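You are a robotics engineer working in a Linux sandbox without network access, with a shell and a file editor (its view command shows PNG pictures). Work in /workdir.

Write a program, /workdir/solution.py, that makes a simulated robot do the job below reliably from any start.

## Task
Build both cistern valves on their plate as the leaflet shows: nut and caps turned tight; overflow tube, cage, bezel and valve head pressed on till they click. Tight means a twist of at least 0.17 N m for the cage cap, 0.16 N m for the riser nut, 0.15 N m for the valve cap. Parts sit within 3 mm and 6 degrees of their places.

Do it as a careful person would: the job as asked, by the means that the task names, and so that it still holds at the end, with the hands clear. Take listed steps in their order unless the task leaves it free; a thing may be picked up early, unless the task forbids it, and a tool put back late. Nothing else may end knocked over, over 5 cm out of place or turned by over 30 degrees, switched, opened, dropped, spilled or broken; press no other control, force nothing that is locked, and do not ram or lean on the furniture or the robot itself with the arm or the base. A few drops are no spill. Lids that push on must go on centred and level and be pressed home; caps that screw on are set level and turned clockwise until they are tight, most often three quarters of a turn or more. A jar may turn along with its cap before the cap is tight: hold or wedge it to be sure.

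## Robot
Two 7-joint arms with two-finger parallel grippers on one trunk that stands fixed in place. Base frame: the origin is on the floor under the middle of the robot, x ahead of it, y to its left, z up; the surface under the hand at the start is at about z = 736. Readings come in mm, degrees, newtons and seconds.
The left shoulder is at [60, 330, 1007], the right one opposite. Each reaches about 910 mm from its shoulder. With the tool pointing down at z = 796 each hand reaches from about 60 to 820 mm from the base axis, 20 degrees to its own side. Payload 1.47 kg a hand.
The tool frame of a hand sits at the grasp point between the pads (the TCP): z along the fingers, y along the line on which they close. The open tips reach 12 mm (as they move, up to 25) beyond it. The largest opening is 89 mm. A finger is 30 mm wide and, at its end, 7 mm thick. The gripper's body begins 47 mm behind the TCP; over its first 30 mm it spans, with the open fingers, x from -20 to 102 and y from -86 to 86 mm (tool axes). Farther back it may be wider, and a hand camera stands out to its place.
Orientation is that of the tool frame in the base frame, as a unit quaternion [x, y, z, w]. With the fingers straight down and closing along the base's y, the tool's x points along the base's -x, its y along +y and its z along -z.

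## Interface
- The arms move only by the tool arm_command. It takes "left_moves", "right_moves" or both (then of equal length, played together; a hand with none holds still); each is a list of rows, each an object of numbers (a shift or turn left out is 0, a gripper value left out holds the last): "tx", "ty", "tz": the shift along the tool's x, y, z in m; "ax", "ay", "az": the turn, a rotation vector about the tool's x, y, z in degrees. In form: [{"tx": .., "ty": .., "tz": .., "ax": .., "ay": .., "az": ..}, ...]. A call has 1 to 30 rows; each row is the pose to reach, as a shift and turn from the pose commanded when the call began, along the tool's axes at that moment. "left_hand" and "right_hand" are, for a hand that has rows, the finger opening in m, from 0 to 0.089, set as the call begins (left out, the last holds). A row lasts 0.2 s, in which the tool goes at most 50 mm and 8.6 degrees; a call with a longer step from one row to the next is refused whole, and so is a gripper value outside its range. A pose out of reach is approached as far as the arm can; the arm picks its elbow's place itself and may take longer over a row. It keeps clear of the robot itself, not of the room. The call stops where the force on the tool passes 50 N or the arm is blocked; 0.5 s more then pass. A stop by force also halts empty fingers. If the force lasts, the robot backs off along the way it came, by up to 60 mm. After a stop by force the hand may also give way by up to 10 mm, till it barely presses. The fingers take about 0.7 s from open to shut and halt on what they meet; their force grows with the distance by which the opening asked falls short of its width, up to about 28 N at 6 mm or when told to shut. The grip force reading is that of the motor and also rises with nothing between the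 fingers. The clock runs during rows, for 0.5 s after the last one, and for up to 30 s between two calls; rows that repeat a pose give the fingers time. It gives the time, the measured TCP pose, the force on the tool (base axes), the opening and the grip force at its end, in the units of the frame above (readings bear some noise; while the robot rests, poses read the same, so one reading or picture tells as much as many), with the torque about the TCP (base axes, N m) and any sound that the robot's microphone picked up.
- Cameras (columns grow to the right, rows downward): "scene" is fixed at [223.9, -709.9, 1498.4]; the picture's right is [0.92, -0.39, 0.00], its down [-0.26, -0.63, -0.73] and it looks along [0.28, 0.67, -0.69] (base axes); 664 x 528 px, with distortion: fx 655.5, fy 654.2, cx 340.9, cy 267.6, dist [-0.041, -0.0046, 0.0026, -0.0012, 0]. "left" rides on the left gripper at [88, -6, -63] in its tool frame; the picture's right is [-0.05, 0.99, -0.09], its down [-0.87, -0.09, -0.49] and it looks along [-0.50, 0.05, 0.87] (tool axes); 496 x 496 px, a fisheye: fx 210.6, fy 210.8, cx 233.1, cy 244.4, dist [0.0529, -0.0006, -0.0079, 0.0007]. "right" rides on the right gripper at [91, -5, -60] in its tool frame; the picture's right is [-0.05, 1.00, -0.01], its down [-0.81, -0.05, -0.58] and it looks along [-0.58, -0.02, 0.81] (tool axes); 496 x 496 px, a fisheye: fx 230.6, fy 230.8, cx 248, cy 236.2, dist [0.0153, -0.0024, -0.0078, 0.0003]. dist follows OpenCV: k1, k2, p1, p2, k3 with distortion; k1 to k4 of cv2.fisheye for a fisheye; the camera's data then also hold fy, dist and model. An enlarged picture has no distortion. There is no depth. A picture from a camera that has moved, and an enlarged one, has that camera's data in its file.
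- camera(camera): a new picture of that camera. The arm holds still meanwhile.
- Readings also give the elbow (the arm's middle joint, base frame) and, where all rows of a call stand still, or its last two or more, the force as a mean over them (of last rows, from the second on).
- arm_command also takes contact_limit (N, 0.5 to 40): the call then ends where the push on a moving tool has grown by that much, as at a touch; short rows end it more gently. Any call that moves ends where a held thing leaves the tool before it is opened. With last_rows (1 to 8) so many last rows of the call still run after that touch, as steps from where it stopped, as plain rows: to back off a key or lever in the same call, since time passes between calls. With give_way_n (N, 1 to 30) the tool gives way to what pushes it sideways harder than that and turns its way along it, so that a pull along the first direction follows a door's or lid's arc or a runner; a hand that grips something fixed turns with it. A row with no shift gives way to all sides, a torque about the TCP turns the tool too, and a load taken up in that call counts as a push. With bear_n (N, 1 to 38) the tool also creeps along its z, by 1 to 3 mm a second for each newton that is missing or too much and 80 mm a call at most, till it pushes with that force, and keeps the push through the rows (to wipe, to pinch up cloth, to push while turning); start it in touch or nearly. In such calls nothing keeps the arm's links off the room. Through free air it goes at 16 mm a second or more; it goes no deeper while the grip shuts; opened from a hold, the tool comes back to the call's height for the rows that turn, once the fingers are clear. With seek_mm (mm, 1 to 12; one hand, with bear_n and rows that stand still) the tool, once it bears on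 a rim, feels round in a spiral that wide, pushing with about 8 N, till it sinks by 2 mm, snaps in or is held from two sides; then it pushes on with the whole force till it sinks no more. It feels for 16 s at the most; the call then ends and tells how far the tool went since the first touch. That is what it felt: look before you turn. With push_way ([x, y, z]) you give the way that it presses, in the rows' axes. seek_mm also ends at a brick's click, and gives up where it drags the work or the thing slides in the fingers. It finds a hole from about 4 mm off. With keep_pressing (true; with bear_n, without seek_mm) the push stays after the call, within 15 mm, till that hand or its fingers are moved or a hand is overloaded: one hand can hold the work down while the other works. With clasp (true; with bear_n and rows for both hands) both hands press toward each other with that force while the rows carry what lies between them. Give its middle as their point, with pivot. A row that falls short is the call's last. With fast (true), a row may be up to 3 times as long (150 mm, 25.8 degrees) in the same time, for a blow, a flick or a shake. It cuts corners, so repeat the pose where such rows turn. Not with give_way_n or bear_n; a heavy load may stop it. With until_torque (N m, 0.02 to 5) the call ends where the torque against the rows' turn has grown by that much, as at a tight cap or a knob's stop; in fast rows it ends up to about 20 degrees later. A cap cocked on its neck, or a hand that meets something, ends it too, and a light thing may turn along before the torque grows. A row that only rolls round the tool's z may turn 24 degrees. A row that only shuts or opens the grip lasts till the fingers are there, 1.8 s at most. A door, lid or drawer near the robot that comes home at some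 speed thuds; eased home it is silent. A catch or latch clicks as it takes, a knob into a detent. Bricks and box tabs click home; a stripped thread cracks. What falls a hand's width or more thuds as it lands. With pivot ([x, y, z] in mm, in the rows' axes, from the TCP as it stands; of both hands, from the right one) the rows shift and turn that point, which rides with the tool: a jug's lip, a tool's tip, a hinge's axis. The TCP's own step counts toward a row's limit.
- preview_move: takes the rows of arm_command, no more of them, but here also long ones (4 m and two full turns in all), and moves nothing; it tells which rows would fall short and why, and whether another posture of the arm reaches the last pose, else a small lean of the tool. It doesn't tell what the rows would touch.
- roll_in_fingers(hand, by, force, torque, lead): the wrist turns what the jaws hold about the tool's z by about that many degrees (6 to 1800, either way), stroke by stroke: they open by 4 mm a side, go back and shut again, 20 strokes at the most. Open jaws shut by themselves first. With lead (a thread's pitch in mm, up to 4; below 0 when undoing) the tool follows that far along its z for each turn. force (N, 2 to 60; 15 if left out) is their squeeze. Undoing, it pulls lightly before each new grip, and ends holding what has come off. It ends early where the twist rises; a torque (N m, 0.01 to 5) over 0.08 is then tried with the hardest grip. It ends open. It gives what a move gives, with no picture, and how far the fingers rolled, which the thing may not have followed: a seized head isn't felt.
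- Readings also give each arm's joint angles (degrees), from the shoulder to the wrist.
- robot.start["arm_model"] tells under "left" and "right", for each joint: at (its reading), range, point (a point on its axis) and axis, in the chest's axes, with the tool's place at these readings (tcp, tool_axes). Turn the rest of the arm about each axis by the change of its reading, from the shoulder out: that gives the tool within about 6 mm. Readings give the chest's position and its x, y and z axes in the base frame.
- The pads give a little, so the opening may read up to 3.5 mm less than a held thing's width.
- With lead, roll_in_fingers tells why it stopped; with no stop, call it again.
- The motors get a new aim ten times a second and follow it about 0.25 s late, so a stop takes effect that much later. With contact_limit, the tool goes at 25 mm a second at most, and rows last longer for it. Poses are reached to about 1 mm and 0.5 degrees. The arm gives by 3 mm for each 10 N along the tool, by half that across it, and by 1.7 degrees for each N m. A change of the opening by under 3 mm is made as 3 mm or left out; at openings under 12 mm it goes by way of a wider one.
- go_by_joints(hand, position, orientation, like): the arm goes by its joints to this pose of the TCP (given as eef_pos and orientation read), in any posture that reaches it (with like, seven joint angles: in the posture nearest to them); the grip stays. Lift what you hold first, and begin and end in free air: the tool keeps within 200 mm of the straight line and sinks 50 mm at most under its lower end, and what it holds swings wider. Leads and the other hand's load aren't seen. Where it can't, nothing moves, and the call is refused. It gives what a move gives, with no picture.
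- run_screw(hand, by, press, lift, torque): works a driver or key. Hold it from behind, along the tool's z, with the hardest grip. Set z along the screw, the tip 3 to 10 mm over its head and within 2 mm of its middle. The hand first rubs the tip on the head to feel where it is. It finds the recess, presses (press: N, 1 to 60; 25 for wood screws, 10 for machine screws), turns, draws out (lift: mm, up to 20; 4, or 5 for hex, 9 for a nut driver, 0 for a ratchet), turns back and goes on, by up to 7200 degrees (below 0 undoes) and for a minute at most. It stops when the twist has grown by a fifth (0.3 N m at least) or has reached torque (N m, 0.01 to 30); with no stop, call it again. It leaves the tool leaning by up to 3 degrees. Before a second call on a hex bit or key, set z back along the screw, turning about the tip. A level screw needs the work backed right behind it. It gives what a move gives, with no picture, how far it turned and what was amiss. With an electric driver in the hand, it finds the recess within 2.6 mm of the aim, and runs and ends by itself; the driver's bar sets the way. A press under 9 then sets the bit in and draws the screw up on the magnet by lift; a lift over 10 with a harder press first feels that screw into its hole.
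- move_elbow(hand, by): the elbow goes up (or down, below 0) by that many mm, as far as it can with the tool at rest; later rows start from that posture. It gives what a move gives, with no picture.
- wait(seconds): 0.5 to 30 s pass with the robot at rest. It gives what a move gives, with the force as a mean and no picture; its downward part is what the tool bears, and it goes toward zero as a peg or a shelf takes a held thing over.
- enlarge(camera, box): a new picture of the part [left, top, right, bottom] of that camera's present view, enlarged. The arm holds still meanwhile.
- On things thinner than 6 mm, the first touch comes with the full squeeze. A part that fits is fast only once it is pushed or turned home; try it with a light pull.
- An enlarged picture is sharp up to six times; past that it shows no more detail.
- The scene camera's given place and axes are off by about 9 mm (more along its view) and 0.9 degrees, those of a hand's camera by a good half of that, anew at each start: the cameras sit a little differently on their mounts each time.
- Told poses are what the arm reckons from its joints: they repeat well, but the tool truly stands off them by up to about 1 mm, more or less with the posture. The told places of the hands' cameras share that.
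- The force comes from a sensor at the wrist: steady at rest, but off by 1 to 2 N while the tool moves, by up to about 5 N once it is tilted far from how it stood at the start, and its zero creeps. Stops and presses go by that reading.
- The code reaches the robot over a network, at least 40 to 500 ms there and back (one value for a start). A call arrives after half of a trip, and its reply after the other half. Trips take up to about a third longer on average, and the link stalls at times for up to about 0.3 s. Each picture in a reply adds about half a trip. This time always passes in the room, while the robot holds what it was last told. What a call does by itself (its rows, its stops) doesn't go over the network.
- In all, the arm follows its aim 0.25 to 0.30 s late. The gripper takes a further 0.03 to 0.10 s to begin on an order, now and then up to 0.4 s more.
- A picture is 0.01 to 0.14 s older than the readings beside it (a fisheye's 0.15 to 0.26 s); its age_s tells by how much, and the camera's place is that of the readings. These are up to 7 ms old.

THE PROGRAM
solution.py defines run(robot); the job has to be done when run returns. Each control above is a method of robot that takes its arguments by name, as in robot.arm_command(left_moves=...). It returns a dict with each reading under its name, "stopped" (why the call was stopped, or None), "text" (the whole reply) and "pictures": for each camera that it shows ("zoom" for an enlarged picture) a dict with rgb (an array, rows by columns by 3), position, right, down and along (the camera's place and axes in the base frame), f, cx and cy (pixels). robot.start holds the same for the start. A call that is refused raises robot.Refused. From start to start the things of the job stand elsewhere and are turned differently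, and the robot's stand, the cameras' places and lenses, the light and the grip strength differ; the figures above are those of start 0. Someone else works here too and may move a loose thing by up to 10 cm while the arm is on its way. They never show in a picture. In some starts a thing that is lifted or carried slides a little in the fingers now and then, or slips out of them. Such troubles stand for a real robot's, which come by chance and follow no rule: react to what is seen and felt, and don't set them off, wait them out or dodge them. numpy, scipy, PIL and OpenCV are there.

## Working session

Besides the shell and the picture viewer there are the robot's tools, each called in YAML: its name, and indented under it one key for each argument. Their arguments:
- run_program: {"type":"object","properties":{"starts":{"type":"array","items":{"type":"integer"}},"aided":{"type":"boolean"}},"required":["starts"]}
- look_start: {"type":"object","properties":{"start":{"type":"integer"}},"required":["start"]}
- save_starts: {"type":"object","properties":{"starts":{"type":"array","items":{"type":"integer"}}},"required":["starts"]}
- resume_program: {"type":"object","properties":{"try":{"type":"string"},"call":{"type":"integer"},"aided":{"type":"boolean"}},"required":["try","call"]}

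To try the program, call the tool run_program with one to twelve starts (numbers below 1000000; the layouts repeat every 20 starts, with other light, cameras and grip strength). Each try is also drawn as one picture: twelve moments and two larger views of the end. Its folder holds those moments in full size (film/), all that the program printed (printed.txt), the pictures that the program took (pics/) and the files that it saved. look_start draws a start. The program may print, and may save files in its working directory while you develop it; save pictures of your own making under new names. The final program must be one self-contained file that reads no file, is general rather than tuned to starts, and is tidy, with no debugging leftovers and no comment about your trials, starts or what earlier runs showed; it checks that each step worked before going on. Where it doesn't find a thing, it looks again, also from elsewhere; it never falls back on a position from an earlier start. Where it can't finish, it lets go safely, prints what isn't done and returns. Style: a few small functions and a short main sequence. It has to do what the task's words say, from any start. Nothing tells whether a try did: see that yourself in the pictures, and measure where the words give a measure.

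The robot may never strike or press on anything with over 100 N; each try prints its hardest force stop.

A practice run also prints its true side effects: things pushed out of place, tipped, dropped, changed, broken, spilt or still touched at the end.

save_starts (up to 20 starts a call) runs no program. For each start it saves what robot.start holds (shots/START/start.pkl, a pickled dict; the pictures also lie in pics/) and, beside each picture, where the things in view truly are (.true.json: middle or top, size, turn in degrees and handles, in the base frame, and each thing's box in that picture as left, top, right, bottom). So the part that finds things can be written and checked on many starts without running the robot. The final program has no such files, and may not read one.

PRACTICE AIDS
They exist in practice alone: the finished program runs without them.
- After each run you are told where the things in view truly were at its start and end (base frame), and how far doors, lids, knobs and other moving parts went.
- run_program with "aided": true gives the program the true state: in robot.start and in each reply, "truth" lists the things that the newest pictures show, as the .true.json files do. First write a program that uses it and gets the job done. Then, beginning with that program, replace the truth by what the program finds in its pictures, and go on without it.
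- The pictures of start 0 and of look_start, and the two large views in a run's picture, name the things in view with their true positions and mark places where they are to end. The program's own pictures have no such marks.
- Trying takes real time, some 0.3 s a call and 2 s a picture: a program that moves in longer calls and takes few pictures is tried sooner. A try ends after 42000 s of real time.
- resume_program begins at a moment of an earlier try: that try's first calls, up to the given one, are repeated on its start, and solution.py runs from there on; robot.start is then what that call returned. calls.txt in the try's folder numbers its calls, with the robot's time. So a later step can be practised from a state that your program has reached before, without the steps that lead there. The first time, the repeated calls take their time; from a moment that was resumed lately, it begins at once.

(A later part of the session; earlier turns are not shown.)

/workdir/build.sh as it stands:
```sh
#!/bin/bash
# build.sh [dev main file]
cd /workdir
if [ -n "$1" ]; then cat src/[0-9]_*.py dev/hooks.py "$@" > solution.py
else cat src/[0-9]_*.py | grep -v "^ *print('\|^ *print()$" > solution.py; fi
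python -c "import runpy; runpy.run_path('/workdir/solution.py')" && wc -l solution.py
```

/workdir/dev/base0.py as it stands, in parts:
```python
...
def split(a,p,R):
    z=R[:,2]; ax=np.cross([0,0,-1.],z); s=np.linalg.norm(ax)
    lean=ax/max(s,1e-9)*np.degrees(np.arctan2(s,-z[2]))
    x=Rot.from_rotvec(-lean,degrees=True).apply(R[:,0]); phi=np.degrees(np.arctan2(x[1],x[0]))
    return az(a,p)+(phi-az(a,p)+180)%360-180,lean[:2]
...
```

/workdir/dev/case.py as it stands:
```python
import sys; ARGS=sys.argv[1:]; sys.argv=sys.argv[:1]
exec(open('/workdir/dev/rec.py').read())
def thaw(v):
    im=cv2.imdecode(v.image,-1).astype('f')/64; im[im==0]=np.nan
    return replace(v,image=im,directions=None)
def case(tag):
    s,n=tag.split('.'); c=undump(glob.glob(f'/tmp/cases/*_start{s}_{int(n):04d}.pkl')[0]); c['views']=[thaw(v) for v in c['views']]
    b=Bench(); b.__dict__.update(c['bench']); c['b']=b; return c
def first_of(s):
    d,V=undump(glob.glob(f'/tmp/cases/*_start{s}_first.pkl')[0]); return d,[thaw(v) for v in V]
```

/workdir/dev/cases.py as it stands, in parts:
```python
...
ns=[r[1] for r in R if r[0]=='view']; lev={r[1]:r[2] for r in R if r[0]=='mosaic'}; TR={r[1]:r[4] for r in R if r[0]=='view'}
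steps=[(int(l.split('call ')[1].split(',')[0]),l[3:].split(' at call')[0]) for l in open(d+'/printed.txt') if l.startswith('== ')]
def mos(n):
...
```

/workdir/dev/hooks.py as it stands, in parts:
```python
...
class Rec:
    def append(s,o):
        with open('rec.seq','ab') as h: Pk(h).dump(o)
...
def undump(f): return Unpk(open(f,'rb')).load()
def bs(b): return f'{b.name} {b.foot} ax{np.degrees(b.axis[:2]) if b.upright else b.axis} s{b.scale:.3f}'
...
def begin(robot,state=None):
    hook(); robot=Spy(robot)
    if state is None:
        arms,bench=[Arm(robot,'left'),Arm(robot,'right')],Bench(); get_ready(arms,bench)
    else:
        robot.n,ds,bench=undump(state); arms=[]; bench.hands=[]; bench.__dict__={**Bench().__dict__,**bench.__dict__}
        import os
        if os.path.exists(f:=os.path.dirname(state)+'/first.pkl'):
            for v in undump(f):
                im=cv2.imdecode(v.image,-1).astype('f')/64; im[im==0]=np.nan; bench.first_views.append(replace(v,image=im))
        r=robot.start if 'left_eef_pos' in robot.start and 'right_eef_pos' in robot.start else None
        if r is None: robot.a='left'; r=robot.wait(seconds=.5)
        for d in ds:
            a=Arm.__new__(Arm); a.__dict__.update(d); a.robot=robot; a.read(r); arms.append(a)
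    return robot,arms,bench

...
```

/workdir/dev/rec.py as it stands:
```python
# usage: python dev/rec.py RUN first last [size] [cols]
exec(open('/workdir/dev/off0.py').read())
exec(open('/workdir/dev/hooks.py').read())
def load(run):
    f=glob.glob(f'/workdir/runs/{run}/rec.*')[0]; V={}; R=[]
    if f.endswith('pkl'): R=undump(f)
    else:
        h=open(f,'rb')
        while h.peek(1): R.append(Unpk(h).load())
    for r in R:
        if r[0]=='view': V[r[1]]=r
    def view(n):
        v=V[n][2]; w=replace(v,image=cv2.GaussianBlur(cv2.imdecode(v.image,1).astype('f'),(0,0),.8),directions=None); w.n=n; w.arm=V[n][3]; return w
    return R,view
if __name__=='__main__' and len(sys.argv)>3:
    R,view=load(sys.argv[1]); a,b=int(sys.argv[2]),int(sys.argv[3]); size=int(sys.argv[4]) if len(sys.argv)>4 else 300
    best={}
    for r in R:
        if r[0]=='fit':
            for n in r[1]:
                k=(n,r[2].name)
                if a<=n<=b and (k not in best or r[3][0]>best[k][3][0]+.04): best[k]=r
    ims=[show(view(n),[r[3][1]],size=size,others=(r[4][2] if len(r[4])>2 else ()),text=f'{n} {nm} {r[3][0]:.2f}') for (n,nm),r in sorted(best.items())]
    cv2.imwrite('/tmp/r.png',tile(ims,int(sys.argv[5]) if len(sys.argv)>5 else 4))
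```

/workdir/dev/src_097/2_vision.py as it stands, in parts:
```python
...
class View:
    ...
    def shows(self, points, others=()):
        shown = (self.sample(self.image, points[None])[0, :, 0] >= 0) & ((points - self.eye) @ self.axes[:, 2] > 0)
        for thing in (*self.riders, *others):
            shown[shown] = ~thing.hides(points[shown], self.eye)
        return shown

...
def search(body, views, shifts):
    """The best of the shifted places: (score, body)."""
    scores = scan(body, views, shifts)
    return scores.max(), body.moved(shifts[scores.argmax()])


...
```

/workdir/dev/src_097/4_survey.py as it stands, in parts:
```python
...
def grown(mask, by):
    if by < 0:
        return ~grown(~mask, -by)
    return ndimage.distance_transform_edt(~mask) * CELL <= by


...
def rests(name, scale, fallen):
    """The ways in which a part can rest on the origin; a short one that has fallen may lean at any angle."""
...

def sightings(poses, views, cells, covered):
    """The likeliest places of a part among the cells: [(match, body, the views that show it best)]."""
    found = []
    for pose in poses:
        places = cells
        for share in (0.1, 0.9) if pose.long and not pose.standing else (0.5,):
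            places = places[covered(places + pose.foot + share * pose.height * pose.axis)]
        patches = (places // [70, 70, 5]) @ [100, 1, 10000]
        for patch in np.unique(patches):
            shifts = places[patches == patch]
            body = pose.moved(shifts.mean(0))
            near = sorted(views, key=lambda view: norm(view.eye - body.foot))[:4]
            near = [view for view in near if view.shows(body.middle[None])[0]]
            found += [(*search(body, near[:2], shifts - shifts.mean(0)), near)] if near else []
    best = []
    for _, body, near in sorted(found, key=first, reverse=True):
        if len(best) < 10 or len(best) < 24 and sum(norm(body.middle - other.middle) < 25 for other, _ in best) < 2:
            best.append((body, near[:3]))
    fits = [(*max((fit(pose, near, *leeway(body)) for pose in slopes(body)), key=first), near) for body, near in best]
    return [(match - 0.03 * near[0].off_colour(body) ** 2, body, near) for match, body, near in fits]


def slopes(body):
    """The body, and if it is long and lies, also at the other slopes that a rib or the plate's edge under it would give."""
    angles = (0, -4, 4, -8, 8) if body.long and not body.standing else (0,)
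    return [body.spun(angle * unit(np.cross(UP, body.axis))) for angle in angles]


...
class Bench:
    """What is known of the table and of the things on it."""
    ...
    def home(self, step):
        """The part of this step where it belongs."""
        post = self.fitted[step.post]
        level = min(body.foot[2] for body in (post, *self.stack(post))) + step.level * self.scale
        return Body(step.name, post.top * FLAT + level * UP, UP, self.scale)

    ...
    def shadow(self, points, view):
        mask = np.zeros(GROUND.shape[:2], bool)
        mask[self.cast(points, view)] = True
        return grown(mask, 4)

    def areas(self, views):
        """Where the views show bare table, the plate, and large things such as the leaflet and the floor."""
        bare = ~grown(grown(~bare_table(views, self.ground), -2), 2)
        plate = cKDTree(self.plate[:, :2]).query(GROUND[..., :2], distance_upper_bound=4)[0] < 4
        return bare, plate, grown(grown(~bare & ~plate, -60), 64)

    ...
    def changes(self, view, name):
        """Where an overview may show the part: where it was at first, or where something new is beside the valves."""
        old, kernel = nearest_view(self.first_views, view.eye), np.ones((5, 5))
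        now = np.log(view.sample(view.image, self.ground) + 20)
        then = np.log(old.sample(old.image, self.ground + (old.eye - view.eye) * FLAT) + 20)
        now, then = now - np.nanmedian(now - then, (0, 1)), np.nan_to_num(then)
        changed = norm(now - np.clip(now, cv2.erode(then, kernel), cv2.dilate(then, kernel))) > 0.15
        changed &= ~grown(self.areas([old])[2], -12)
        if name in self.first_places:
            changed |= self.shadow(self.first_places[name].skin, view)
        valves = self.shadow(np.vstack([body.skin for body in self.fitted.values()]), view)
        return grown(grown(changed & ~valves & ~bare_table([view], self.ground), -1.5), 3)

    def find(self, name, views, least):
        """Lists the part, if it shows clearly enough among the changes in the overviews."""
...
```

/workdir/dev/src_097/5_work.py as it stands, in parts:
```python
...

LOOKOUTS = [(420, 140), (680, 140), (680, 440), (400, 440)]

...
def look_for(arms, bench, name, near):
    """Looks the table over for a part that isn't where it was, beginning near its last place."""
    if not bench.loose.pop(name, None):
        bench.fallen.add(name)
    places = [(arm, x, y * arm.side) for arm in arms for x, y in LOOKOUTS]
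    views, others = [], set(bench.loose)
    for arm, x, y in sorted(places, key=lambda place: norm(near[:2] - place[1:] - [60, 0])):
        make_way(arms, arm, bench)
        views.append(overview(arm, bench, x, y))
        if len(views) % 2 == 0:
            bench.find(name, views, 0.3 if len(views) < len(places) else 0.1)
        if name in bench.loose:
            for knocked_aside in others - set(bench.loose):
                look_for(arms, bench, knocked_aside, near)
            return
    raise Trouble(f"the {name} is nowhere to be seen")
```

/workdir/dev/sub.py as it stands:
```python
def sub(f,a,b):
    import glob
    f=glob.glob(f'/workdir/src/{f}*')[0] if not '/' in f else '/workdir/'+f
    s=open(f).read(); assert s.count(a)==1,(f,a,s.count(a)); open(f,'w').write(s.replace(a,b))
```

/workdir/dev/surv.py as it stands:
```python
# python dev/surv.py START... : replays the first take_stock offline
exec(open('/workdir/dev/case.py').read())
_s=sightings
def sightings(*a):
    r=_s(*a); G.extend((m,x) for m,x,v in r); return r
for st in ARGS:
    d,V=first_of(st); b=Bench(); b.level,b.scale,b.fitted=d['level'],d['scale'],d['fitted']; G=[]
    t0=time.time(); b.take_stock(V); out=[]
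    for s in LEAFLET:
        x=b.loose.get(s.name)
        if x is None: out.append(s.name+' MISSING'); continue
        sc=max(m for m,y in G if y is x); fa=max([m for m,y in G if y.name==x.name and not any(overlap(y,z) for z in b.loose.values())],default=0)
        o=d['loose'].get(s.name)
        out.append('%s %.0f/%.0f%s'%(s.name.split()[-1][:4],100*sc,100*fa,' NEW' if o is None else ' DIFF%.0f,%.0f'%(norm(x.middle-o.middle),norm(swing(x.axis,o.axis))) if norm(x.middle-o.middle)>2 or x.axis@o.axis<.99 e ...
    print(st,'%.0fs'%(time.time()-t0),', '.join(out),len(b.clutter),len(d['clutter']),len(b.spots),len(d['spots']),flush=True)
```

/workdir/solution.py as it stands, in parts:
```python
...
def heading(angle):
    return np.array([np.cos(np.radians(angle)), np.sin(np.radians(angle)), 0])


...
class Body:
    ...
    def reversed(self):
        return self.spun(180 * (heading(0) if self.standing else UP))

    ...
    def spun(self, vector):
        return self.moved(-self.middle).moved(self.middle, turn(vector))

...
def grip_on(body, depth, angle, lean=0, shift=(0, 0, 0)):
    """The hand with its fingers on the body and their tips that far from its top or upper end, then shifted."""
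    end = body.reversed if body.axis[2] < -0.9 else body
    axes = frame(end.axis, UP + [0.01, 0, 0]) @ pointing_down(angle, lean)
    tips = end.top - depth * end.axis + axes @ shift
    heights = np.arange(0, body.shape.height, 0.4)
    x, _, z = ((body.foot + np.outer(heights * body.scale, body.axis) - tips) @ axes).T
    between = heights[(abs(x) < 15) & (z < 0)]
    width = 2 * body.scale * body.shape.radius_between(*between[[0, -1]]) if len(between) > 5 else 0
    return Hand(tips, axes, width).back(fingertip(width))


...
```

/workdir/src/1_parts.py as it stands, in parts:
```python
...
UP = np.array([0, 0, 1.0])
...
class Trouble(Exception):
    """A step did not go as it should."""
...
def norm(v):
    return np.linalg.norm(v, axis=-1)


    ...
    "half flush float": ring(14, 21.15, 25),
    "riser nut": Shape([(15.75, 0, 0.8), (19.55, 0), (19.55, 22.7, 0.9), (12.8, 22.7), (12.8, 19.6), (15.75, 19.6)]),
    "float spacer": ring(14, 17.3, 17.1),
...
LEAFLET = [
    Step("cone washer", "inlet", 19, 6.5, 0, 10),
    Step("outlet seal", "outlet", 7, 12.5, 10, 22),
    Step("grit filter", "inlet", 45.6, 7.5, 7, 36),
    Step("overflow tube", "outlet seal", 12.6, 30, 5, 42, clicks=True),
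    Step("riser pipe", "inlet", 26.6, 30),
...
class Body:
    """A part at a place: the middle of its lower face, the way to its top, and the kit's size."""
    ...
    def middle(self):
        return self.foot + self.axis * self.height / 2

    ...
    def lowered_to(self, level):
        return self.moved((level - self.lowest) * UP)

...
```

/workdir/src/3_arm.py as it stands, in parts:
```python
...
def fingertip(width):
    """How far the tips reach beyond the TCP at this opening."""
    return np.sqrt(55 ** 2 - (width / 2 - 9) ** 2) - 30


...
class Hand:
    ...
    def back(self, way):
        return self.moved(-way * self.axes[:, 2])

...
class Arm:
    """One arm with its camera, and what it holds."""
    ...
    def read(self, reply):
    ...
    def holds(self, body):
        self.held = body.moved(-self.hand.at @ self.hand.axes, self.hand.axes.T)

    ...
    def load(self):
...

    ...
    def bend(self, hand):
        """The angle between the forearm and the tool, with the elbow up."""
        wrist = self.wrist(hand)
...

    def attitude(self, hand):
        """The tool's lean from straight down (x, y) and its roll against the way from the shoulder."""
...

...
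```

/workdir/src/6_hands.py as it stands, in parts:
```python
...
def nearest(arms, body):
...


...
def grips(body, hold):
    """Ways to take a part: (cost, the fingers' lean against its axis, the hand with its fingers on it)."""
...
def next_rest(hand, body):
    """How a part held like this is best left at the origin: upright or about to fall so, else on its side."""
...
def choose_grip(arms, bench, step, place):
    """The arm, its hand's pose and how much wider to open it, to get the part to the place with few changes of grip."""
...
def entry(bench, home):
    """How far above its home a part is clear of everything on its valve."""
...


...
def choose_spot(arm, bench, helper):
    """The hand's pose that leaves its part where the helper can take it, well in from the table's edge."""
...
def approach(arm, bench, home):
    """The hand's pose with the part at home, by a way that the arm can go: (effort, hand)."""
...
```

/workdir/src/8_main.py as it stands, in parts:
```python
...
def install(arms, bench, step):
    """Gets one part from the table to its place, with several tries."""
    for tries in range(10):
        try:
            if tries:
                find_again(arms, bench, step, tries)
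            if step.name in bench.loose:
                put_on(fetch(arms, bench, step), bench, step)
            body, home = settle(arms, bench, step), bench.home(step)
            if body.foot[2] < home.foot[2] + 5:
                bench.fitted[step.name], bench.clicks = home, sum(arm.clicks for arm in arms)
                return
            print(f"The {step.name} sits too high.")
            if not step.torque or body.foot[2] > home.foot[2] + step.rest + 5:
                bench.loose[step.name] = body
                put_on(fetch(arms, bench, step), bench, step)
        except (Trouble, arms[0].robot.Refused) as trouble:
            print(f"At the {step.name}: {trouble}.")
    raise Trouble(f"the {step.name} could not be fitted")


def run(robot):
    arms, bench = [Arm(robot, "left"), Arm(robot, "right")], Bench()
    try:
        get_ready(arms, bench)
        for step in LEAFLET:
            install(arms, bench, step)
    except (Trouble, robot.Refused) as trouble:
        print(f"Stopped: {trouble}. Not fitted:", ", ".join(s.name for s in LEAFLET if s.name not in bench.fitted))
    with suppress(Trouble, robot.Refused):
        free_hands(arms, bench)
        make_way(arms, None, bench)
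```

```bash
cd /workdir && cat truth.py; python - <<'E'
import glob,json,numpy as np
from truth import truth
for d in sorted(glob.glob('shots/*'),key=lambda d:(int(d[6:])%20,d)):
    T={}
    for f in glob.glob(d+'/pics/*.true.json'):
        j=json.load(open(f)); j=j if isinstance(j,list) else j.get('things',j)
        for x in j: T[x['name']]=x
    P={k:np.array(v.get('centre',v.get('middle',v.get('top')))) for k,v in T.items()}
    lo=min(P,key=lambda k:P[k][0]); hi=max(P,key=lambda k:min(np.hypot(P[k][0]-60,P[k][1]-s) for s in(330,-330))); sy=max(P,key=lambda k:abs(P[k][1]))
    print(d[6:].rjust(6),len(P),lo.ljust(17),P[lo][:2].round(),hi.ljust(17),P[hi][:2].round(),sy.ljust(17),P[sy][:2].round())
E
```

```text
import json
def truth(s):
    d={}
    for c in ['scene','left','right']:
        for t in json.load(open(f'/workdir/shots/{s}/pics/000_{c}.true.json'))['things']:
            d[t['name']]=t
    return d
     0 16 centre button     [ 301. -100.] half flush float  [620.  -9.] valve cage        [611. 493.]
     1 16 centre button     [ 321. -424.] valve cage        [777. 219.] float spacer      [ 528. -521.]
     2 16 centre button     [263. 596.] outlet seal       [ 776. -154.] centre button     [263. 596.]
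900002 16 centre button     [263. 596.] outlet seal       [ 776. -154.] centre button     [263. 596.]
900022 16 centre button     [263. 596.] outlet seal       [ 776. -154.] centre button     [263. 596.]
900042 16 centre button     [263. 596.] outlet seal       [ 776. -154.] centre button     [263. 596.]
     3 16 half flush float  [246. 516.] riser pipe        [585.   3.] half flush float  [246. 516.]
900003 16 half flush float  [246. 516.] riser pipe        [585.   4.] half flush float  [246. 516.]
900023 16 half flush float  [246. 516.] riser pipe        [585.   3.] half flush float  [246. 516.]
900043 16 half flush float  [246. 516.] riser pipe        [585.   3.] half flush float  [246. 516.]
     4 16 float spacer      [301. 353.] cage cap          [714. 505.] outlet seal       [400. 506.]
900004 16 float spacer      [301. 353.] cage cap          [714. 505.] outlet seal       [400. 506.]
900024 16 float spacer      [301. 353.] cage cap          [714. 505.] outlet seal       [400. 506.]
     5 16 cone washer       [ 336. -113.] centre button     [732. 258.] diaphragm         [ 368. -520.]
     6 16 half flush float  [339. 466.] valve cage        [842. 349.] diaphragm         [566. 468.]
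     7 16 float stop        [ 320. -141.] overflow tube     [719.  49.] float spacer      [ 348. -565.]
900007 16 float stop        [ 320. -141.] overflow tube     [719.  49.] float spacer      [ 348. -565.]
900027 16 float stop        [ 320. -141.] overflow tube     [719.  48.] float spacer      [ 348. -565.]
     8 16 float stop        [340. 506.] button bezel      [722. 106.] float stop        [340. 506.]
     9 16 full flush float  [275. 458.] ring button       [621. -10.] valve cage        [615. 542.]
900009 16 full flush float  [275. 458.] ring button       [621.  -9.] valve cage        [615. 542.]
900029 16 full flush float  [275. 458.] ring button       [621.  -9.] valve cage        [615. 542.]
    10 16 centre button     [ 248. -513.] valve cage        [709. 197.] centre button     [ 248. -513.]
900010 16 centre button     [ 248. -513.] valve cage        [709. 197.] centre button     [ 248. -513.]
900030 16 centre button     [ 248. -513.] valve cage        [709. 197.] centre button     [ 248. -513.]
900050 16 centre button     [ 248. -513.] valve cage        [709. 197.] centre button     [ 248. -513.]
900070 16 centre button     [ 248. -513.] valve cage        [709. 197.] centre button     [ 248. -513.]
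900090 16 centre button     [ 248. -513.] valve cage        [709. 197.] centre button     [ 248. -513.]
900110 16 centre button     [ 248. -513.] valve cage        [709. 197.] centre button     [ 248. -513.]
    11 16 fill float        [ 416. -446.] valve cage        [889. 180.] fill float        [ 416. -446.]
900011 16 fill float        [ 416. -446.] valve cage        [889. 180.] fill float        [ 416. -446.]
900031 16 fill float        [ 416. -446.] valve cage        [889. 180.] fill float        [ 416. -446.]
    12 16 float spacer      [289. 360.] cage cap          [ 737. -214.] ring button       [413. 517.]
    13 16 centre button     [311. 474.] valve cage        [715. 470.] float spacer      [595. 549.]
    14 16 grit filter       [ 288. -457.] outlet seal       [ 602. -147.] button bezel      [ 408. -561.]
    15 16 full flush float  [421. 110.] valve cage        [849. 507.] half flush float  [691. 581.]
    16 16 riser pipe        [ 369. -208.] overflow tube     [855. 237.] centre button     [ 550. -498.]
    17 16 float spacer      [325. 458.] button bezel      [ 677. -214.] float spacer      [325. 458.]
    18 16 cage cap          [347. -91.] half flush float  [759. 353.] centre button     [389. 449.]
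    19 16 valve cage        [291. 533.] button bezel      [ 645. -175.] valve cage        [291. 533.]
```

```bash
cd /workdir && python - <<'E'
exec(open('/workdir/dev/sub.py').read())
sub('4_','''            near = [view for view in near if view.shows(body.middle[None])[0]]
''','''            near = showing(near, body.middle) or showing(near, body.foot)
''')
sub('4_','''def sightings(poses''','''def showing(views, point):
    return [view for view in views if view.shows(point[None])[0]]


def sightings(poses''')
sub('4_','''        """Where an overview may show the part: where it was at first, or where something new is beside the valves."""
''','''        """Where an overview may show the part: where something new is, or where it was at first, if that is known."""
''')
sub('4_','''        changed &= ~grown(self.areas([old])[2], -12)
        if name in self.first_places:
            changed |= self.shadow(self.first_places[name].skin, view)
''','''        _, plate, large = self.areas([old])
        changed &= ~grown(large, -12)
        changed |= self.shadow(self.first_places[name].skin, view) if name in self.first_places else ~plate & ~large
''')
sub('5_','''            return
    raise Trouble(f"the {name} is nowhere to be seen")''','''            return
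    bench.first_places.pop(name, None)
    raise Trouble(f"the {name} is nowhere to be seen")''')
sub('5_','LOOKOUTS = [(420, 140), (680, 140), (680, 440), (400, 440)]','LOOKOUTS = [(400, 140), (680, 140), (680, 440), (380, 440)]')
E
./build.sh; python dev/surv.py 150 & cat > /tmp/v.py <<'E'
exec(open('/workdir/dev/case.py').read())
d,V=first_of('150')
for name in ('riser pipe','riser nut','cone washer','centre button','grit filter'):
    b=Bench(); b.__dict__.update(d); b.loose=dict(d['loose']); b.first_views=V; b.first_places=dict(b.loose)
    if name!='riser pipe': b.loose['riser pipe']=Body('riser pipe',np.array([244.5,-280,b.level]),UP,b.scale)
    t=b.loose.pop(name); b.first_places.pop(name); b.fallen={name}; t0=time.time()
    for n in (2,4,6,8):
        b.find(name,V[:n],0.3 if n<8 else 0.1)
        if name in b.loose: break
    print(name,n,t.foot,bs(b.loose[name]) if name in b.loose else None,len(b.loose),'%.0fs'%(time.time()-t0),flush=True)
E
timeout 560 python /tmp/v.py; wait
```

```text
1815 solution.py
150 65s wash 56/0, seal 62/0, filt 33/3, tube 60/11, pipe 55/26 DIFF886,90, floa 75/0, nut 53/0, spac 53/0, stop 52/0, floa 66/0, floa 60/-8, cage 49/12, head 63/0, cap 53/0, diap 67/0, beze 51/7, cap 61/-14, butt 65/0, butt 66/0 3723 3628 1153 1153
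riser pipe 8 [1000.23  162.07  754.7 ] riser pipe [ 245.12 -279.74  740.5 ] ax[-0. -0.] s0.981 19 126s
riser nut 2 [ 564.93 -127.51  739.63] riser nut [ 564.79 -127.07  740.05] ax[ 0. -0.] s0.981 19 80s
cone washer 2 [423.75  31.61 739.73] cone washer [423.28  31.77 740.25] ax[-0. -0.] s0.981 19 74s
centre button 8 [ 244.47 -511.92  740.13] centre button [ 244.47 -511.92  740.14] ax[0. 0.] s0.981 19 243s
```

```bash
cd /workdir && python - <<'E'
exec(open('/workdir/dev/sub.py').read())
sub('8_','except (Trouble, arms[0].robot.Refused) as trouble:','except (Trouble, ValueError, arms[0].robot.Refused) as trouble:')
sub('8_','except (Trouble, robot.Refused) as trouble:','except (Trouble, ValueError, robot.Refused) as trouble:')
s=open('dev/hooks.py').read()
s=s.replace("a.robot=robot; a.read(r)","a.robot=robot; a.model=pickle.load(open('/workdir/dev/model.pkl','rb'))[a.name]; a.read(r)")
open('dev/hooks.py','w').write(s)
E
./build.sh; cat dev/state.py; cat dev/gr.py | head -20; ls -d runs/08[0-9]* runs/07[5-9]* | while read d; do echo -n "$d:$(ls $d | grep -c state) "; done
```

```text
1815 solution.py
exec(open('/workdir/dev/rec.py').read())
import sys
def state(run,n):
    n,ds,bench=undump(f'/workdir/runs/{run}/state{n}.pkl'); arms=[]; bench.__dict__={**Bench().__dict__,**bench.__dict__}
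    for d in ds:
        a=Arm.__new__(Arm); a.__dict__.update(d); a.reply={a.name+'_joint angles':[0]*7}; arms.append(a)
    return arms,bench
exec(open('/workdir/dev/rec.py').read())
def state(f):
    n,ds,b=undump(f); arms=[]; b.__dict__={**Bench().__dict__,**b.__dict__}
    for d in ds:
        a=Arm.__new__(Arm); a.__dict__.update(d); a.reply={a.name+'_joint angles':[0,0,0,90,0,80,1]}; arms.append(a)
    return arms,b
def chain(arms,b,step):
    out=[]
    for i in range(5):
        t0=time.time()
        try: arm,hand,room=choose_grip(arms,b,step)
        except Trouble as e: return out+[str(e)]
        body=b.loose.pop(step.name); arm.hand=arm.aim=hand; arm.holds(body); home=b.home(step)
        out.append('%s lean%.0f room%d w%.0f'%(arm.name[0],norm(arm.attitude(hand)[:2]),room,hand.width))
        if arm.held.axis[2]<-.99 and approach(arm,b,home)[0]<np.inf: arm.held=None; return out+['OK']
        try: arm.hand=choose_spot(arm,b,nearest(arms,home))
        except Trouble as e: return out+[str(e)]
        body=arm.load; arm.held=None; out[-1]+=' >tilt%.0f lean%.0f %.0fs'%(np.degrees(np.arccos(np.clip(body.axis[2],-1,1))),norm(arm.attitude(arm.hand)[:2]),time.time()-t0)
        b.loose[step.name]=replace(body,axis=UP).lowered_to(b.level) if body.rights_itself else body
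    return out+['FAIL']
runs/075_start48:2 runs/076_start53:20 runs/077_start25:13 runs/077_start44:20 runs/077_start45:20 runs/077_start47:20 runs/077_start48:20 runs/077_start49:20 runs/077_start50:11 runs/077_start51:20 runs/077_start52:20 runs/077_start54:20 runs/077_start55:7 runs/077_start57:20 runs/078_start55:20 runs/079_start25:20 runs/079_start58:20 runs/079_start60:20 runs/079_start61:20 runs/079_start62:20 runs/079_start63:20 runs/079_start64:20 runs/079_start66:12 runs/079_start71:17 runs/079_start73:20 runs/079_start75:20 runs/079_start78:20 runs/080_start65:20 runs/080_start66:20 runs/080_start67:20 runs/080_start68:20 runs/080_start69:20 runs/080_start70:12 runs/080_start71:20 runs/080_start72:20 runs/080_start74:20 runs/080_start76:20 runs/080_start77:20 runs/080_start79:20 runs/081_start70:2 runs/082_start100:0 runs/082_start101:0 runs/082_start102:0 runs/082_start103:0 runs/082_start104:0 runs/082_start105:0 runs/082_start106:0 runs/082_start107:0 runs/082_start108:0 runs/082_start109:0 runs/083_start110:0 runs/083_start111:0 runs/083_start112:0 runs/083_start113:0 runs/083_start114:0 runs/083_start115:0 runs/083_start116:0 runs/083_start117:0 runs/083_start118:0 runs/083_start119:0 runs/084_start115:3 runs/085_start115:20 runs/085_start80:20 runs/085_start81:20 runs/085_start82:20 runs/085_start83:20 runs/085_start84:4 runs/085_start85:20 runs/085_start86:20 runs/085_start87:4 runs/085_start88:20 runs/085_start89:20 runs/085_start90:20 runs/086_start120:0 runs/086_start121:0 runs/086_start122:0 runs/086_start123:0 runs/086_start124:0 runs/086_start125:0 runs/086_start126:0 runs/086_start127:0 runs/086_start128:0 runs/086_start129:0 runs/087_start126:0 runs/088_start124:16 runs/088_start126:20 runs/088_start130:20 runs/088_start131:20 runs/088_start132:20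 runs/088_start133:20 runs/088_start134:20 runs/088_start135:18 runs/088_start136:20 runs/088_start137:20 runs/089_start126:0 
```

```bash
cd /workdir && cat > dev/plan.py <<'E'
import sys; ARGS=sys.argv[1:]; sys.argv=sys.argv[:1]
exec(open('/workdir/dev/rec.py').read())
import re
MODEL=pickle.load(open('/workdir/dev/model.pkl','rb'))
def state(f):
    n,ds,b=undump(f); arms=[]; b.__dict__={**Bench().__dict__,**b.__dict__}
    for d in ds:
        a=Arm.__new__(Arm); a.__dict__.update(d); a.joints=np.array([0,0,0,90,0,80,1.]); arms.append(a)
    return arms,b
def chain(arms,b,step):
    out=[]; home=b.home(step)
    for i in range(5):
        g=choose_grip(arms,b,step,home.top+entry(b,home)*UP)
        if not g: return out+['NOGRIP']
        arm,hand,room=g
        body=b.loose.pop(step.name); arm.hand=arm.aim=hand; arm.holds(body)
        out.append('%s lean%.0f bend%.0f room%d w%.0f d%.0f'%(arm.name[0],norm(arm.attitude(hand)[:2]),arm.bend(hand),room,hand.width,(body.top-hand.back(-fingertip(hand.width)).at)@body.axis))
        if arm.held.axis[2]<-.99 and approach(arm,b,home)[0]<np.inf: arm.held=None; return out+['OK']
        try: arm.hand=choose_spot(arm,b,nearest(arms,home))
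        except Trouble as e: return out+[str(e)]
        body=arm.load; arm.held=None; out[-1]+=' >tilt%.0f bend%.0f'%(np.degrees(np.arccos(np.clip(body.axis[2],-1,1))),arm.bend(arm.hand))
        b.loose[step.name]=replace(body,axis=UP).lowered_to(b.level) if body.rights_itself else body
    return out+['FAIL']
L={}
for d in sorted(glob.glob('/workdir/runs/0[78]*')):
    if len(glob.glob(d+'/state*'))==20: L[int(d.split('start')[1])%20]=d
if __name__=='__main__':
  for k in map(int,ARGS):
    d=L[k]; T=open(d+'/printed.txt').read()
    for step in LEAFLET:
        if step.name in('overflow tube','valve cage'):
            n=re.search(f'== {step.name} at call (\\d+)',T)[1]
            print(k,step.name[-4:],' | '.join(chain(*state(f'{d}/state{n}.pkl'),step)),flush=True)
E
(timeout 570 python dev/plan.py 0 1 2 3 4 5 6 7 8 9 > /tmp/a.txt 2>&1 &  timeout 570 python dev/plan.py 10 11 12 13 14 15 16 17 18 19 > /tmp/b.txt 2>&1; wait); cat /tmp/a.txt /tmp/b.txt
```

```text
0 tube r lean40 bend29 room7 w26 d38 >tilt0 bend106 | r lean0 bend39 room22 w26 d29 | OK
0 cage l lean3 bend41 room22 w48 d32 >tilt102 bend36 | l lean47 bend48 room22 w48 d41 >tilt0 bend96 | l lean0 bend42 room22 w48 d43 | OK
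1 tube l lean38 bend38 room22 w27 d38 >tilt0 bend98 | l lean0 bend41 room22 w27 d30 | OK
1 cage l lean51 bend34 room22 w50 d39 >tilt0 bend102 | l lean0 bend41 room22 w50 d45 | OK
2 tube r lean38 bend31 room14 w29 d39 >tilt0 bend88 | l lean0 bend41 room22 w29 d32 | OK
2 cage l lean51 bend51 room22 w54 d35 >tilt0 bend56 | l lean0 bend41 room22 w54 d49 | OK
3 tube l lean44 bend61 room22 w29 d33 >tilt0 bend93 | l lean0 bend41 room22 w29 d32 | OK
3 cage l lean47 bend46 room22 w53 d41 >tilt0 bend102 | l lean0 bend42 room22 w53 d48 | OK
4 tube l lean39 bend42 room22 w27 d38 >tilt0 bend112 | l lean0 bend42 room22 w27 d30 | OK
4 cage l lean48 bend61 room22 w49 d41 >tilt0 bend96 | l lean0 bend40 room22 w49 d44 | OK
5 tube l lean48 bend51 room22 w29 d36 >tilt0 bend55 | l lean0 bend41 room22 w29 d32 | OK
5 cage l lean47 bend60 room22 w54 d41 >tilt0 bend63 | r lean0 bend40 room22 w54 d48 | OK
6 tube l lean40 bend40 room22 w29 d36 >tilt0 bend93 | l lean0 bend48 room22 w29 d32 | OK
6 cage l lean33 bend32 room22 w54 d35 >tilt102 bend77 | l lean47 bend45 room22 w54 d41 >tilt0 bend86 | l lean0 bend46 room22 w54 d48 | OK
7 tube l lean42 bend69 room22 w29 d34 >tilt0 bend119 | r lean0 bend40 room22 w29 d33 | OK
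7 cage l lean17 bend50 room22 w54 d35 >tilt102 bend47 | r lean47 bend28 room22 w54 d41 >tilt0 bend100 | r lean0 bend41 room22 w54 d49 | OK
8 tube r lean43 bend70 room14 w29 d34 >tilt0 bend55 | l lean0 bend41 room22 w29 d32 | OK
8 cage l lean3 bend62 room22 w54 d32 >tilt102 bend46 | l lean47 bend52 room22 w54 d41 >tilt0 bend77 | l lean0 bend53 room22 w54 d48 | OK
9 tube l lean38 bend34 room22 w27 d38 >tilt0 bend88 | l lean0 bend43 room22 w27 d30 | OK
9 cage l lean42 bend82 room22 w50 d35 >tilt0 bend59 | l lean0 bend46 room22 w50 d45 | OK
10 tube l lean38 bend38 room22 w27 d38 >tilt0 bend86 | l lean0 bend41 room22 w27 d29 | OK
10 cage l lean10 bend41 room22 w49 d32 >tilt102 bend41 | r lean47 bend41 room22 w49 d41 >tilt0 bend80 | r lean0 bend50 room22 w49 d44 | OK
11 tube r lean37 bend24 room22 w28 d39 >tilt0 bend91 | r lean0 bend48 room22 w28 d31 | OK
11 cage l lean38 bend25 room14 w51 d35 >tilt102 bend28 | r lean47 bend40 room22 w51 d41 >tilt0 bend95 | r lean0 bend45 room22 w51 d46 | OK
Traceback (most recent call last):
  File "/workdir/dev/plan.py", line 33, in <module>
    print(k,step.name[-4:],' | '.join(chain(*state(f'{d}/state{n}.pkl'),step)),flush=True)
                                      ~~~~~^^^^^^^^^^^^^^^^^^^^^^^^^^^^^^^^^^
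  File "/workdir/dev/plan.py", line 11, in chain
    out=[]; home=b.home(step)
                 ~~~~~~^^^^^^
  File "/workdir/src/4_survey.py", line 108, in home
    post = self.fitted[step.post]
           ~~~~~~~~~~~^^^^^^^^^^^
KeyError: 'outlet seal'
```

```bash
cd /workdir && sed -i "s#/workdir/runs/0\[78\]\*')):#/workdir/runs/0[78]*')):\n    if '088_' in d or '089_' in d: continue#" dev/plan.py; cat > /tmp/f.py <<'E'
exec(open('/workdir/dev/rec.py').read())
for st in LEAFLET:
    for sc in (0.97,1.08):
        P=rests(st.name,sc,True); seen=set(); n=[]
        for p in P:
            k=round(p.axis[2],2)
            if k in seen: continue
            seen.add(k)
            for q in slopes(p)[::2]:
                g=list(grips(q,st.hold)); n.append(sum(h.width>0 for _,_,h in g))
                for _,_,h in g[::25]: next_rest(h,q)
        if sc>1 or min(n)==0: print(st.name,sc,n,flush=True)
E
(timeout 570 python dev/plan.py 12 13 14 15 16 17 18 19 > /tmp/a.txt 2>&1 &  timeout 570 python /tmp/f.py > /tmp/b.txt 2>&1; wait); cat /tmp/a.txt /tmp/b.txt
```

```text
12 tube l lean39 bend65 room22 w27 d34 >tilt0 bend58 | l lean0 bend46 room22 w27 d30 | OK
12 cage l lean0 bend47 room22 w50 d45 | OK
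13 tube l lean40 bend35 room14 w27 d38 >tilt0 bend96 | l lean0 bend43 room22 w27 d30 | OK
13 cage l lean18 bend35 room22 w50 d30 >tilt102 bend55 | l lean47 bend59 room22 w50 d41 >tilt0 bend83 | l lean0 bend49 room22 w50 d45 | OK
14 tube l lean38 bend49 room22 w27 d38 >tilt0 bend86 | l lean0 bend41 room22 w27 d30 | OK
14 cage l lean42 bend101 room22 w50 d38 >tilt0 bend59 | l lean0 bend40 room22 w50 d45 | OK
15 tube l lean37 bend36 room22 w28 d39 >tilt0 bend59 | l lean0 bend45 room22 w28 d31 | OK
15 cage l lean33 bend29 room22 w51 d31 >tilt102 bend77 | l lean47 bend46 room22 w51 d41 >tilt0 bend75 | l lean0 bend42 room22 w51 d46 | OK
16 tube l lean29 bend38 room22 w29 d32 >tilt94 bend64 | r lean39 bend25 room14 w29 d39 >tilt0 bend89 | r lean0 bend43 room22 w29 d33 | OK
16 cage l lean47 bend70 room22 w54 d41 >tilt0 bend71 | r lean0 bend41 room22 w54 d49 | OK
17 tube l lean28 bend86 room14 w29 d30 >tilt94 bend82 | l lean39 bend28 room22 w29 d39 >tilt0 bend85 | l lean0 bend51 room22 w29 d32 | OK
17 cage l lean47 bend50 room22 w54 d41 >tilt0 bend96 | l lean0 bend43 room22 w54 d49 | OK
18 tube r lean39 bend32 room22 w29 d36 >tilt0 bend69 | r lean0 bend40 room22 w29 d32 | OK
18 cage l lean42 bend67 room22 w54 d39 >tilt0 bend55 | l lean0 bend48 room22 w54 d48 | OK
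19 tube r lean31 bend36 room22 w26 d38 >tilt0 bend54 | r lean0 bend45 room22 w26 d29 | OK
19 cage l lean51 bend52 room22 w48 d39 >tilt0 bend102 | l lean0 bend40 room22 w48 d43 | OK
cone washer 0.97 [np.int64(144), np.int64(161), np.int64(157), np.int64(210), np.int64(228), np.int64(258), np.int64(228), np.int64(209), np.int64(151), np.int64(105), 0, np.int64(105), np.int64(144)]
cone washer 1.08 [np.int64(216), np.int64(231), np.int64(198), np.int64(226), np.int64(273), np.int64(248), np.int64(280), np.int64(234), np.int64(171), np.int64(117), 0, np.int64(133), np.int64(144)]
outlet seal 0.97 [np.int64(648), np.int64(686), np.int64(625), np.int64(376), np.int64(420), np.int64(443), np.int64(434), np.int64(303), np.int64(199), np.int64(109), 0, np.int64(163), np.int64(252)]
outlet seal 1.08 [np.int64(684), np.int64(718), np.int64(654), np.int64(387), np.int64(437), np.int64(470), np.int64(456), np.int64(337), np.int64(240), np.int64(123), 0, np.int64(184), np.int64(288)]
grit filter 0.97 [np.int64(756), np.int64(704), np.int64(548), np.int64(232), np.int64(176), np.int64(92), np.int64(111), np.int64(189), np.int64(207), np.int64(179), 0, np.int64(257), np.int64(324)]
grit filter 1.08 [np.int64(756), np.int64(721), np.int64(583), np.int64(245), np.int64(208), np.int64(115), np.int64(131), np.int64(224), np.int64(226), np.int64(206), 0, np.int64(280), np.int64(324)]
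overflow tube 1.08 [np.int64(756), np.int64(360), np.int64(664), np.int64(798), np.int64(840)]
riser pipe 1.08 [np.int64(756), np.int64(360), np.int64(549), np.int64(732), np.int64(791)]
half flush float 1.08 [np.int64(756), np.int64(756), np.int64(676), np.int64(384), np.int64(404), np.int64(395), np.int64(384)]
riser nut 0.97 [np.int64(756), np.int64(743), np.int64(644), np.int64(355), np.int64(368), np.int64(361), np.int64(318), np.int64(306), np.int64(279), np.int64(227), 0, np.int64(295), np.int64(324)]
riser nut 1.08 [np.int64(756), np.int64(756), np.int64(662), np.int64(378), np.int64(387), np.int64(390), np.int64(350), np.int64(309), np.int64(295), np.int64(235), 0, np.int64(310), np.int64(324)]
float spacer 1.08 [np.int64(684), np.int64(658), np.int64(540), np.int64(316), np.int64(328), np.int64(316), np.int64(312)]
float stop 1.08 [np.int64(612), np.int64(589), np.int64(455), np.int64(272), np.int64(312), np.int64(319), np.int64(284)]
full flush float 1.08 [np.int64(684), np.int64(664), np.int64(549), np.int64(319), np.int64(366), np.int64(373), np.int64(362)]
fill float 1.08 [np.int64(756), np.int64(756), np.int64(689), np.int64(457), np.int64(465), np.int64(466), np.int64(417)]
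valve cage 1.08 [np.int64(756), np.int64(360), np.int64(708), np.int64(791), np.int64(761)]
valve head 0.97 [np.int64(756), np.int64(742), np.int64(651), np.int64(354), np.int64(361), np.int64(331), np.int64(309), np.int64(314), np.int64(298), np.int64(264), 0, np.int64(319), np.int64(360)]
valve head 1.08 [np.int64(756), np.int64(750), np.int64(666), np.int64(383), np.int64(374), np.int64(355), np.int64(351), np.int64(344), np.int64(316), np.int64(253), 0, np.int64(320), np.int64(360)]
cage cap 0.97 [np.int64(720), np.int64(734), np.int64(641), np.int64(378), np.int64(379), np.int64(414), np.int64(391), np.int64(306), np.int64(252), np.int64(164), 0, np.int64(249), np.int64(324)]
cage cap 1.08 [np.int64(756), np.int64(737), np.int64(656), np.int64(400), np.int64(429), np.int64(448), np.int64(409), np.int64(325), np.int64(268), np.int64(181), 0, np.int64(267), np.int64(360)]
diaphragm 0.97 [np.int64(612), np.int64(645), np.int64(556), np.int64(306), np.int64(324), np.int64(311), np.int64(265), np.int64(189), np.int64(115), np.int64(74), 0, np.int64(141), np.int64(216)]
diaphragm 1.08 [np.int64(684), np.int64(691), np.int64(595), np.int64(332), np.int64(345), np.int64(330), np.int64(293), np.int64(215), np.int64(126), np.int64(78), 0, np.int64(160), np.int64(252)]
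button bezel 0.97 [np.int64(756), np.int64(740), np.int64(642), np.int64(329), np.int64(330), np.int64(351), np.int64(392), np.int64(367), np.int64(325), np.int64(270), 0, np.int64(324), np.int64(360)]
button bezel 1.08 [np.int64(756), np.int64(744), np.int64(660), np.int64(347), np.int64(354), np.int64(367), np.int64(408), np.int64(382), np.int64(335), np.int64(264), 0, np.int64(328), np.int64(360)]
valve cap 0.97 [np.int64(684), np.int64(669), np.int64(553), np.int64(323), np.int64(362), np.int64(365), np.int64(346), np.int64(280), np.int64(268), np.int64(185), 0, np.int64(235), np.int64(252)]
valve cap 1.08 [np.int64(720), np.int64(703), np.int64(593), np.int64(329), np.int64(379), np.int64(390), np.int64(375), np.int64(320), np.int64(280), np.int64(205), 0, np.int64(262), np.int64(288)]
ring button 1.08 [np.int64(756), np.int64(756), np.int64(659), np.int64(362), np.int64(382), np.int64(377), np.int64(346)]
centre button 1.08 [np.int64(756), np.int64(756), np.int64(672), np.int64(354), np.int64(350), np.int64(294), np.int64(189)]
```

```bash
cd /workdir && python - <<'E'
exec(open('/workdir/dev/sub.py').read())
sub('1_','        return self.spun(180 * (heading(0) if self.standing else UP))','        return replace(self, foot=self.top, axis=-self.axis) if self.standing else self.spun(180 * UP)')
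sub('6_','body.reversed if body.axis[2] < -0.9 else body','body.reversed if body.standing and not body.upright else body')
E
cat > /tmp/f.py <<'E'
exec(open('/workdir/dev/rec.py').read())
for name in ('cone washer','valve cap','valve cage'):
    u=Body(name,np.zeros(3),UP,1.)
    print(name,[int(sum(h.width>0 for _,_,h in grips(u.spun(t*heading(40)).lowered_to(0),6))) for t in (135,145,150,165,180)],bs(u.reversed))
E
python /tmp/f.py; ./build.sh && cp solution.py dev/final_105.py && rm -rf dev/src_105 && cp -r src dev/src_105; python -m pyflakes solution.py 2>&1 | head; grep -c "print(" solution.py; grep -n "joint angles" solution.py; df -h /workdir | tail -1
```

```text
cone washer [113, 145, 142, 114, 144] cone washer [0.   0.   7.55] ax[-0. -0. -1.] s1.000
valve cap [195, 222, 239, 240, 252] valve cap [ 0.   0.  17.1] ax[-0. -0. -1.] s1.000
valve cage [708, 269, 301, 317, 360] valve cage [  0.    0.  117.3] ax[-0. -0. -1.] s1.000
1815 solution.py
python3.13: No module named pyflakes
5
568:        self.joints, self.squeeze = np.array(reply[self.name + "_joint angles"]), reply[self.name + "_grip_force"]
684:        """The hand's pose at these joint angles."""
/dev/vda        252G   19G   63G  23% /
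```

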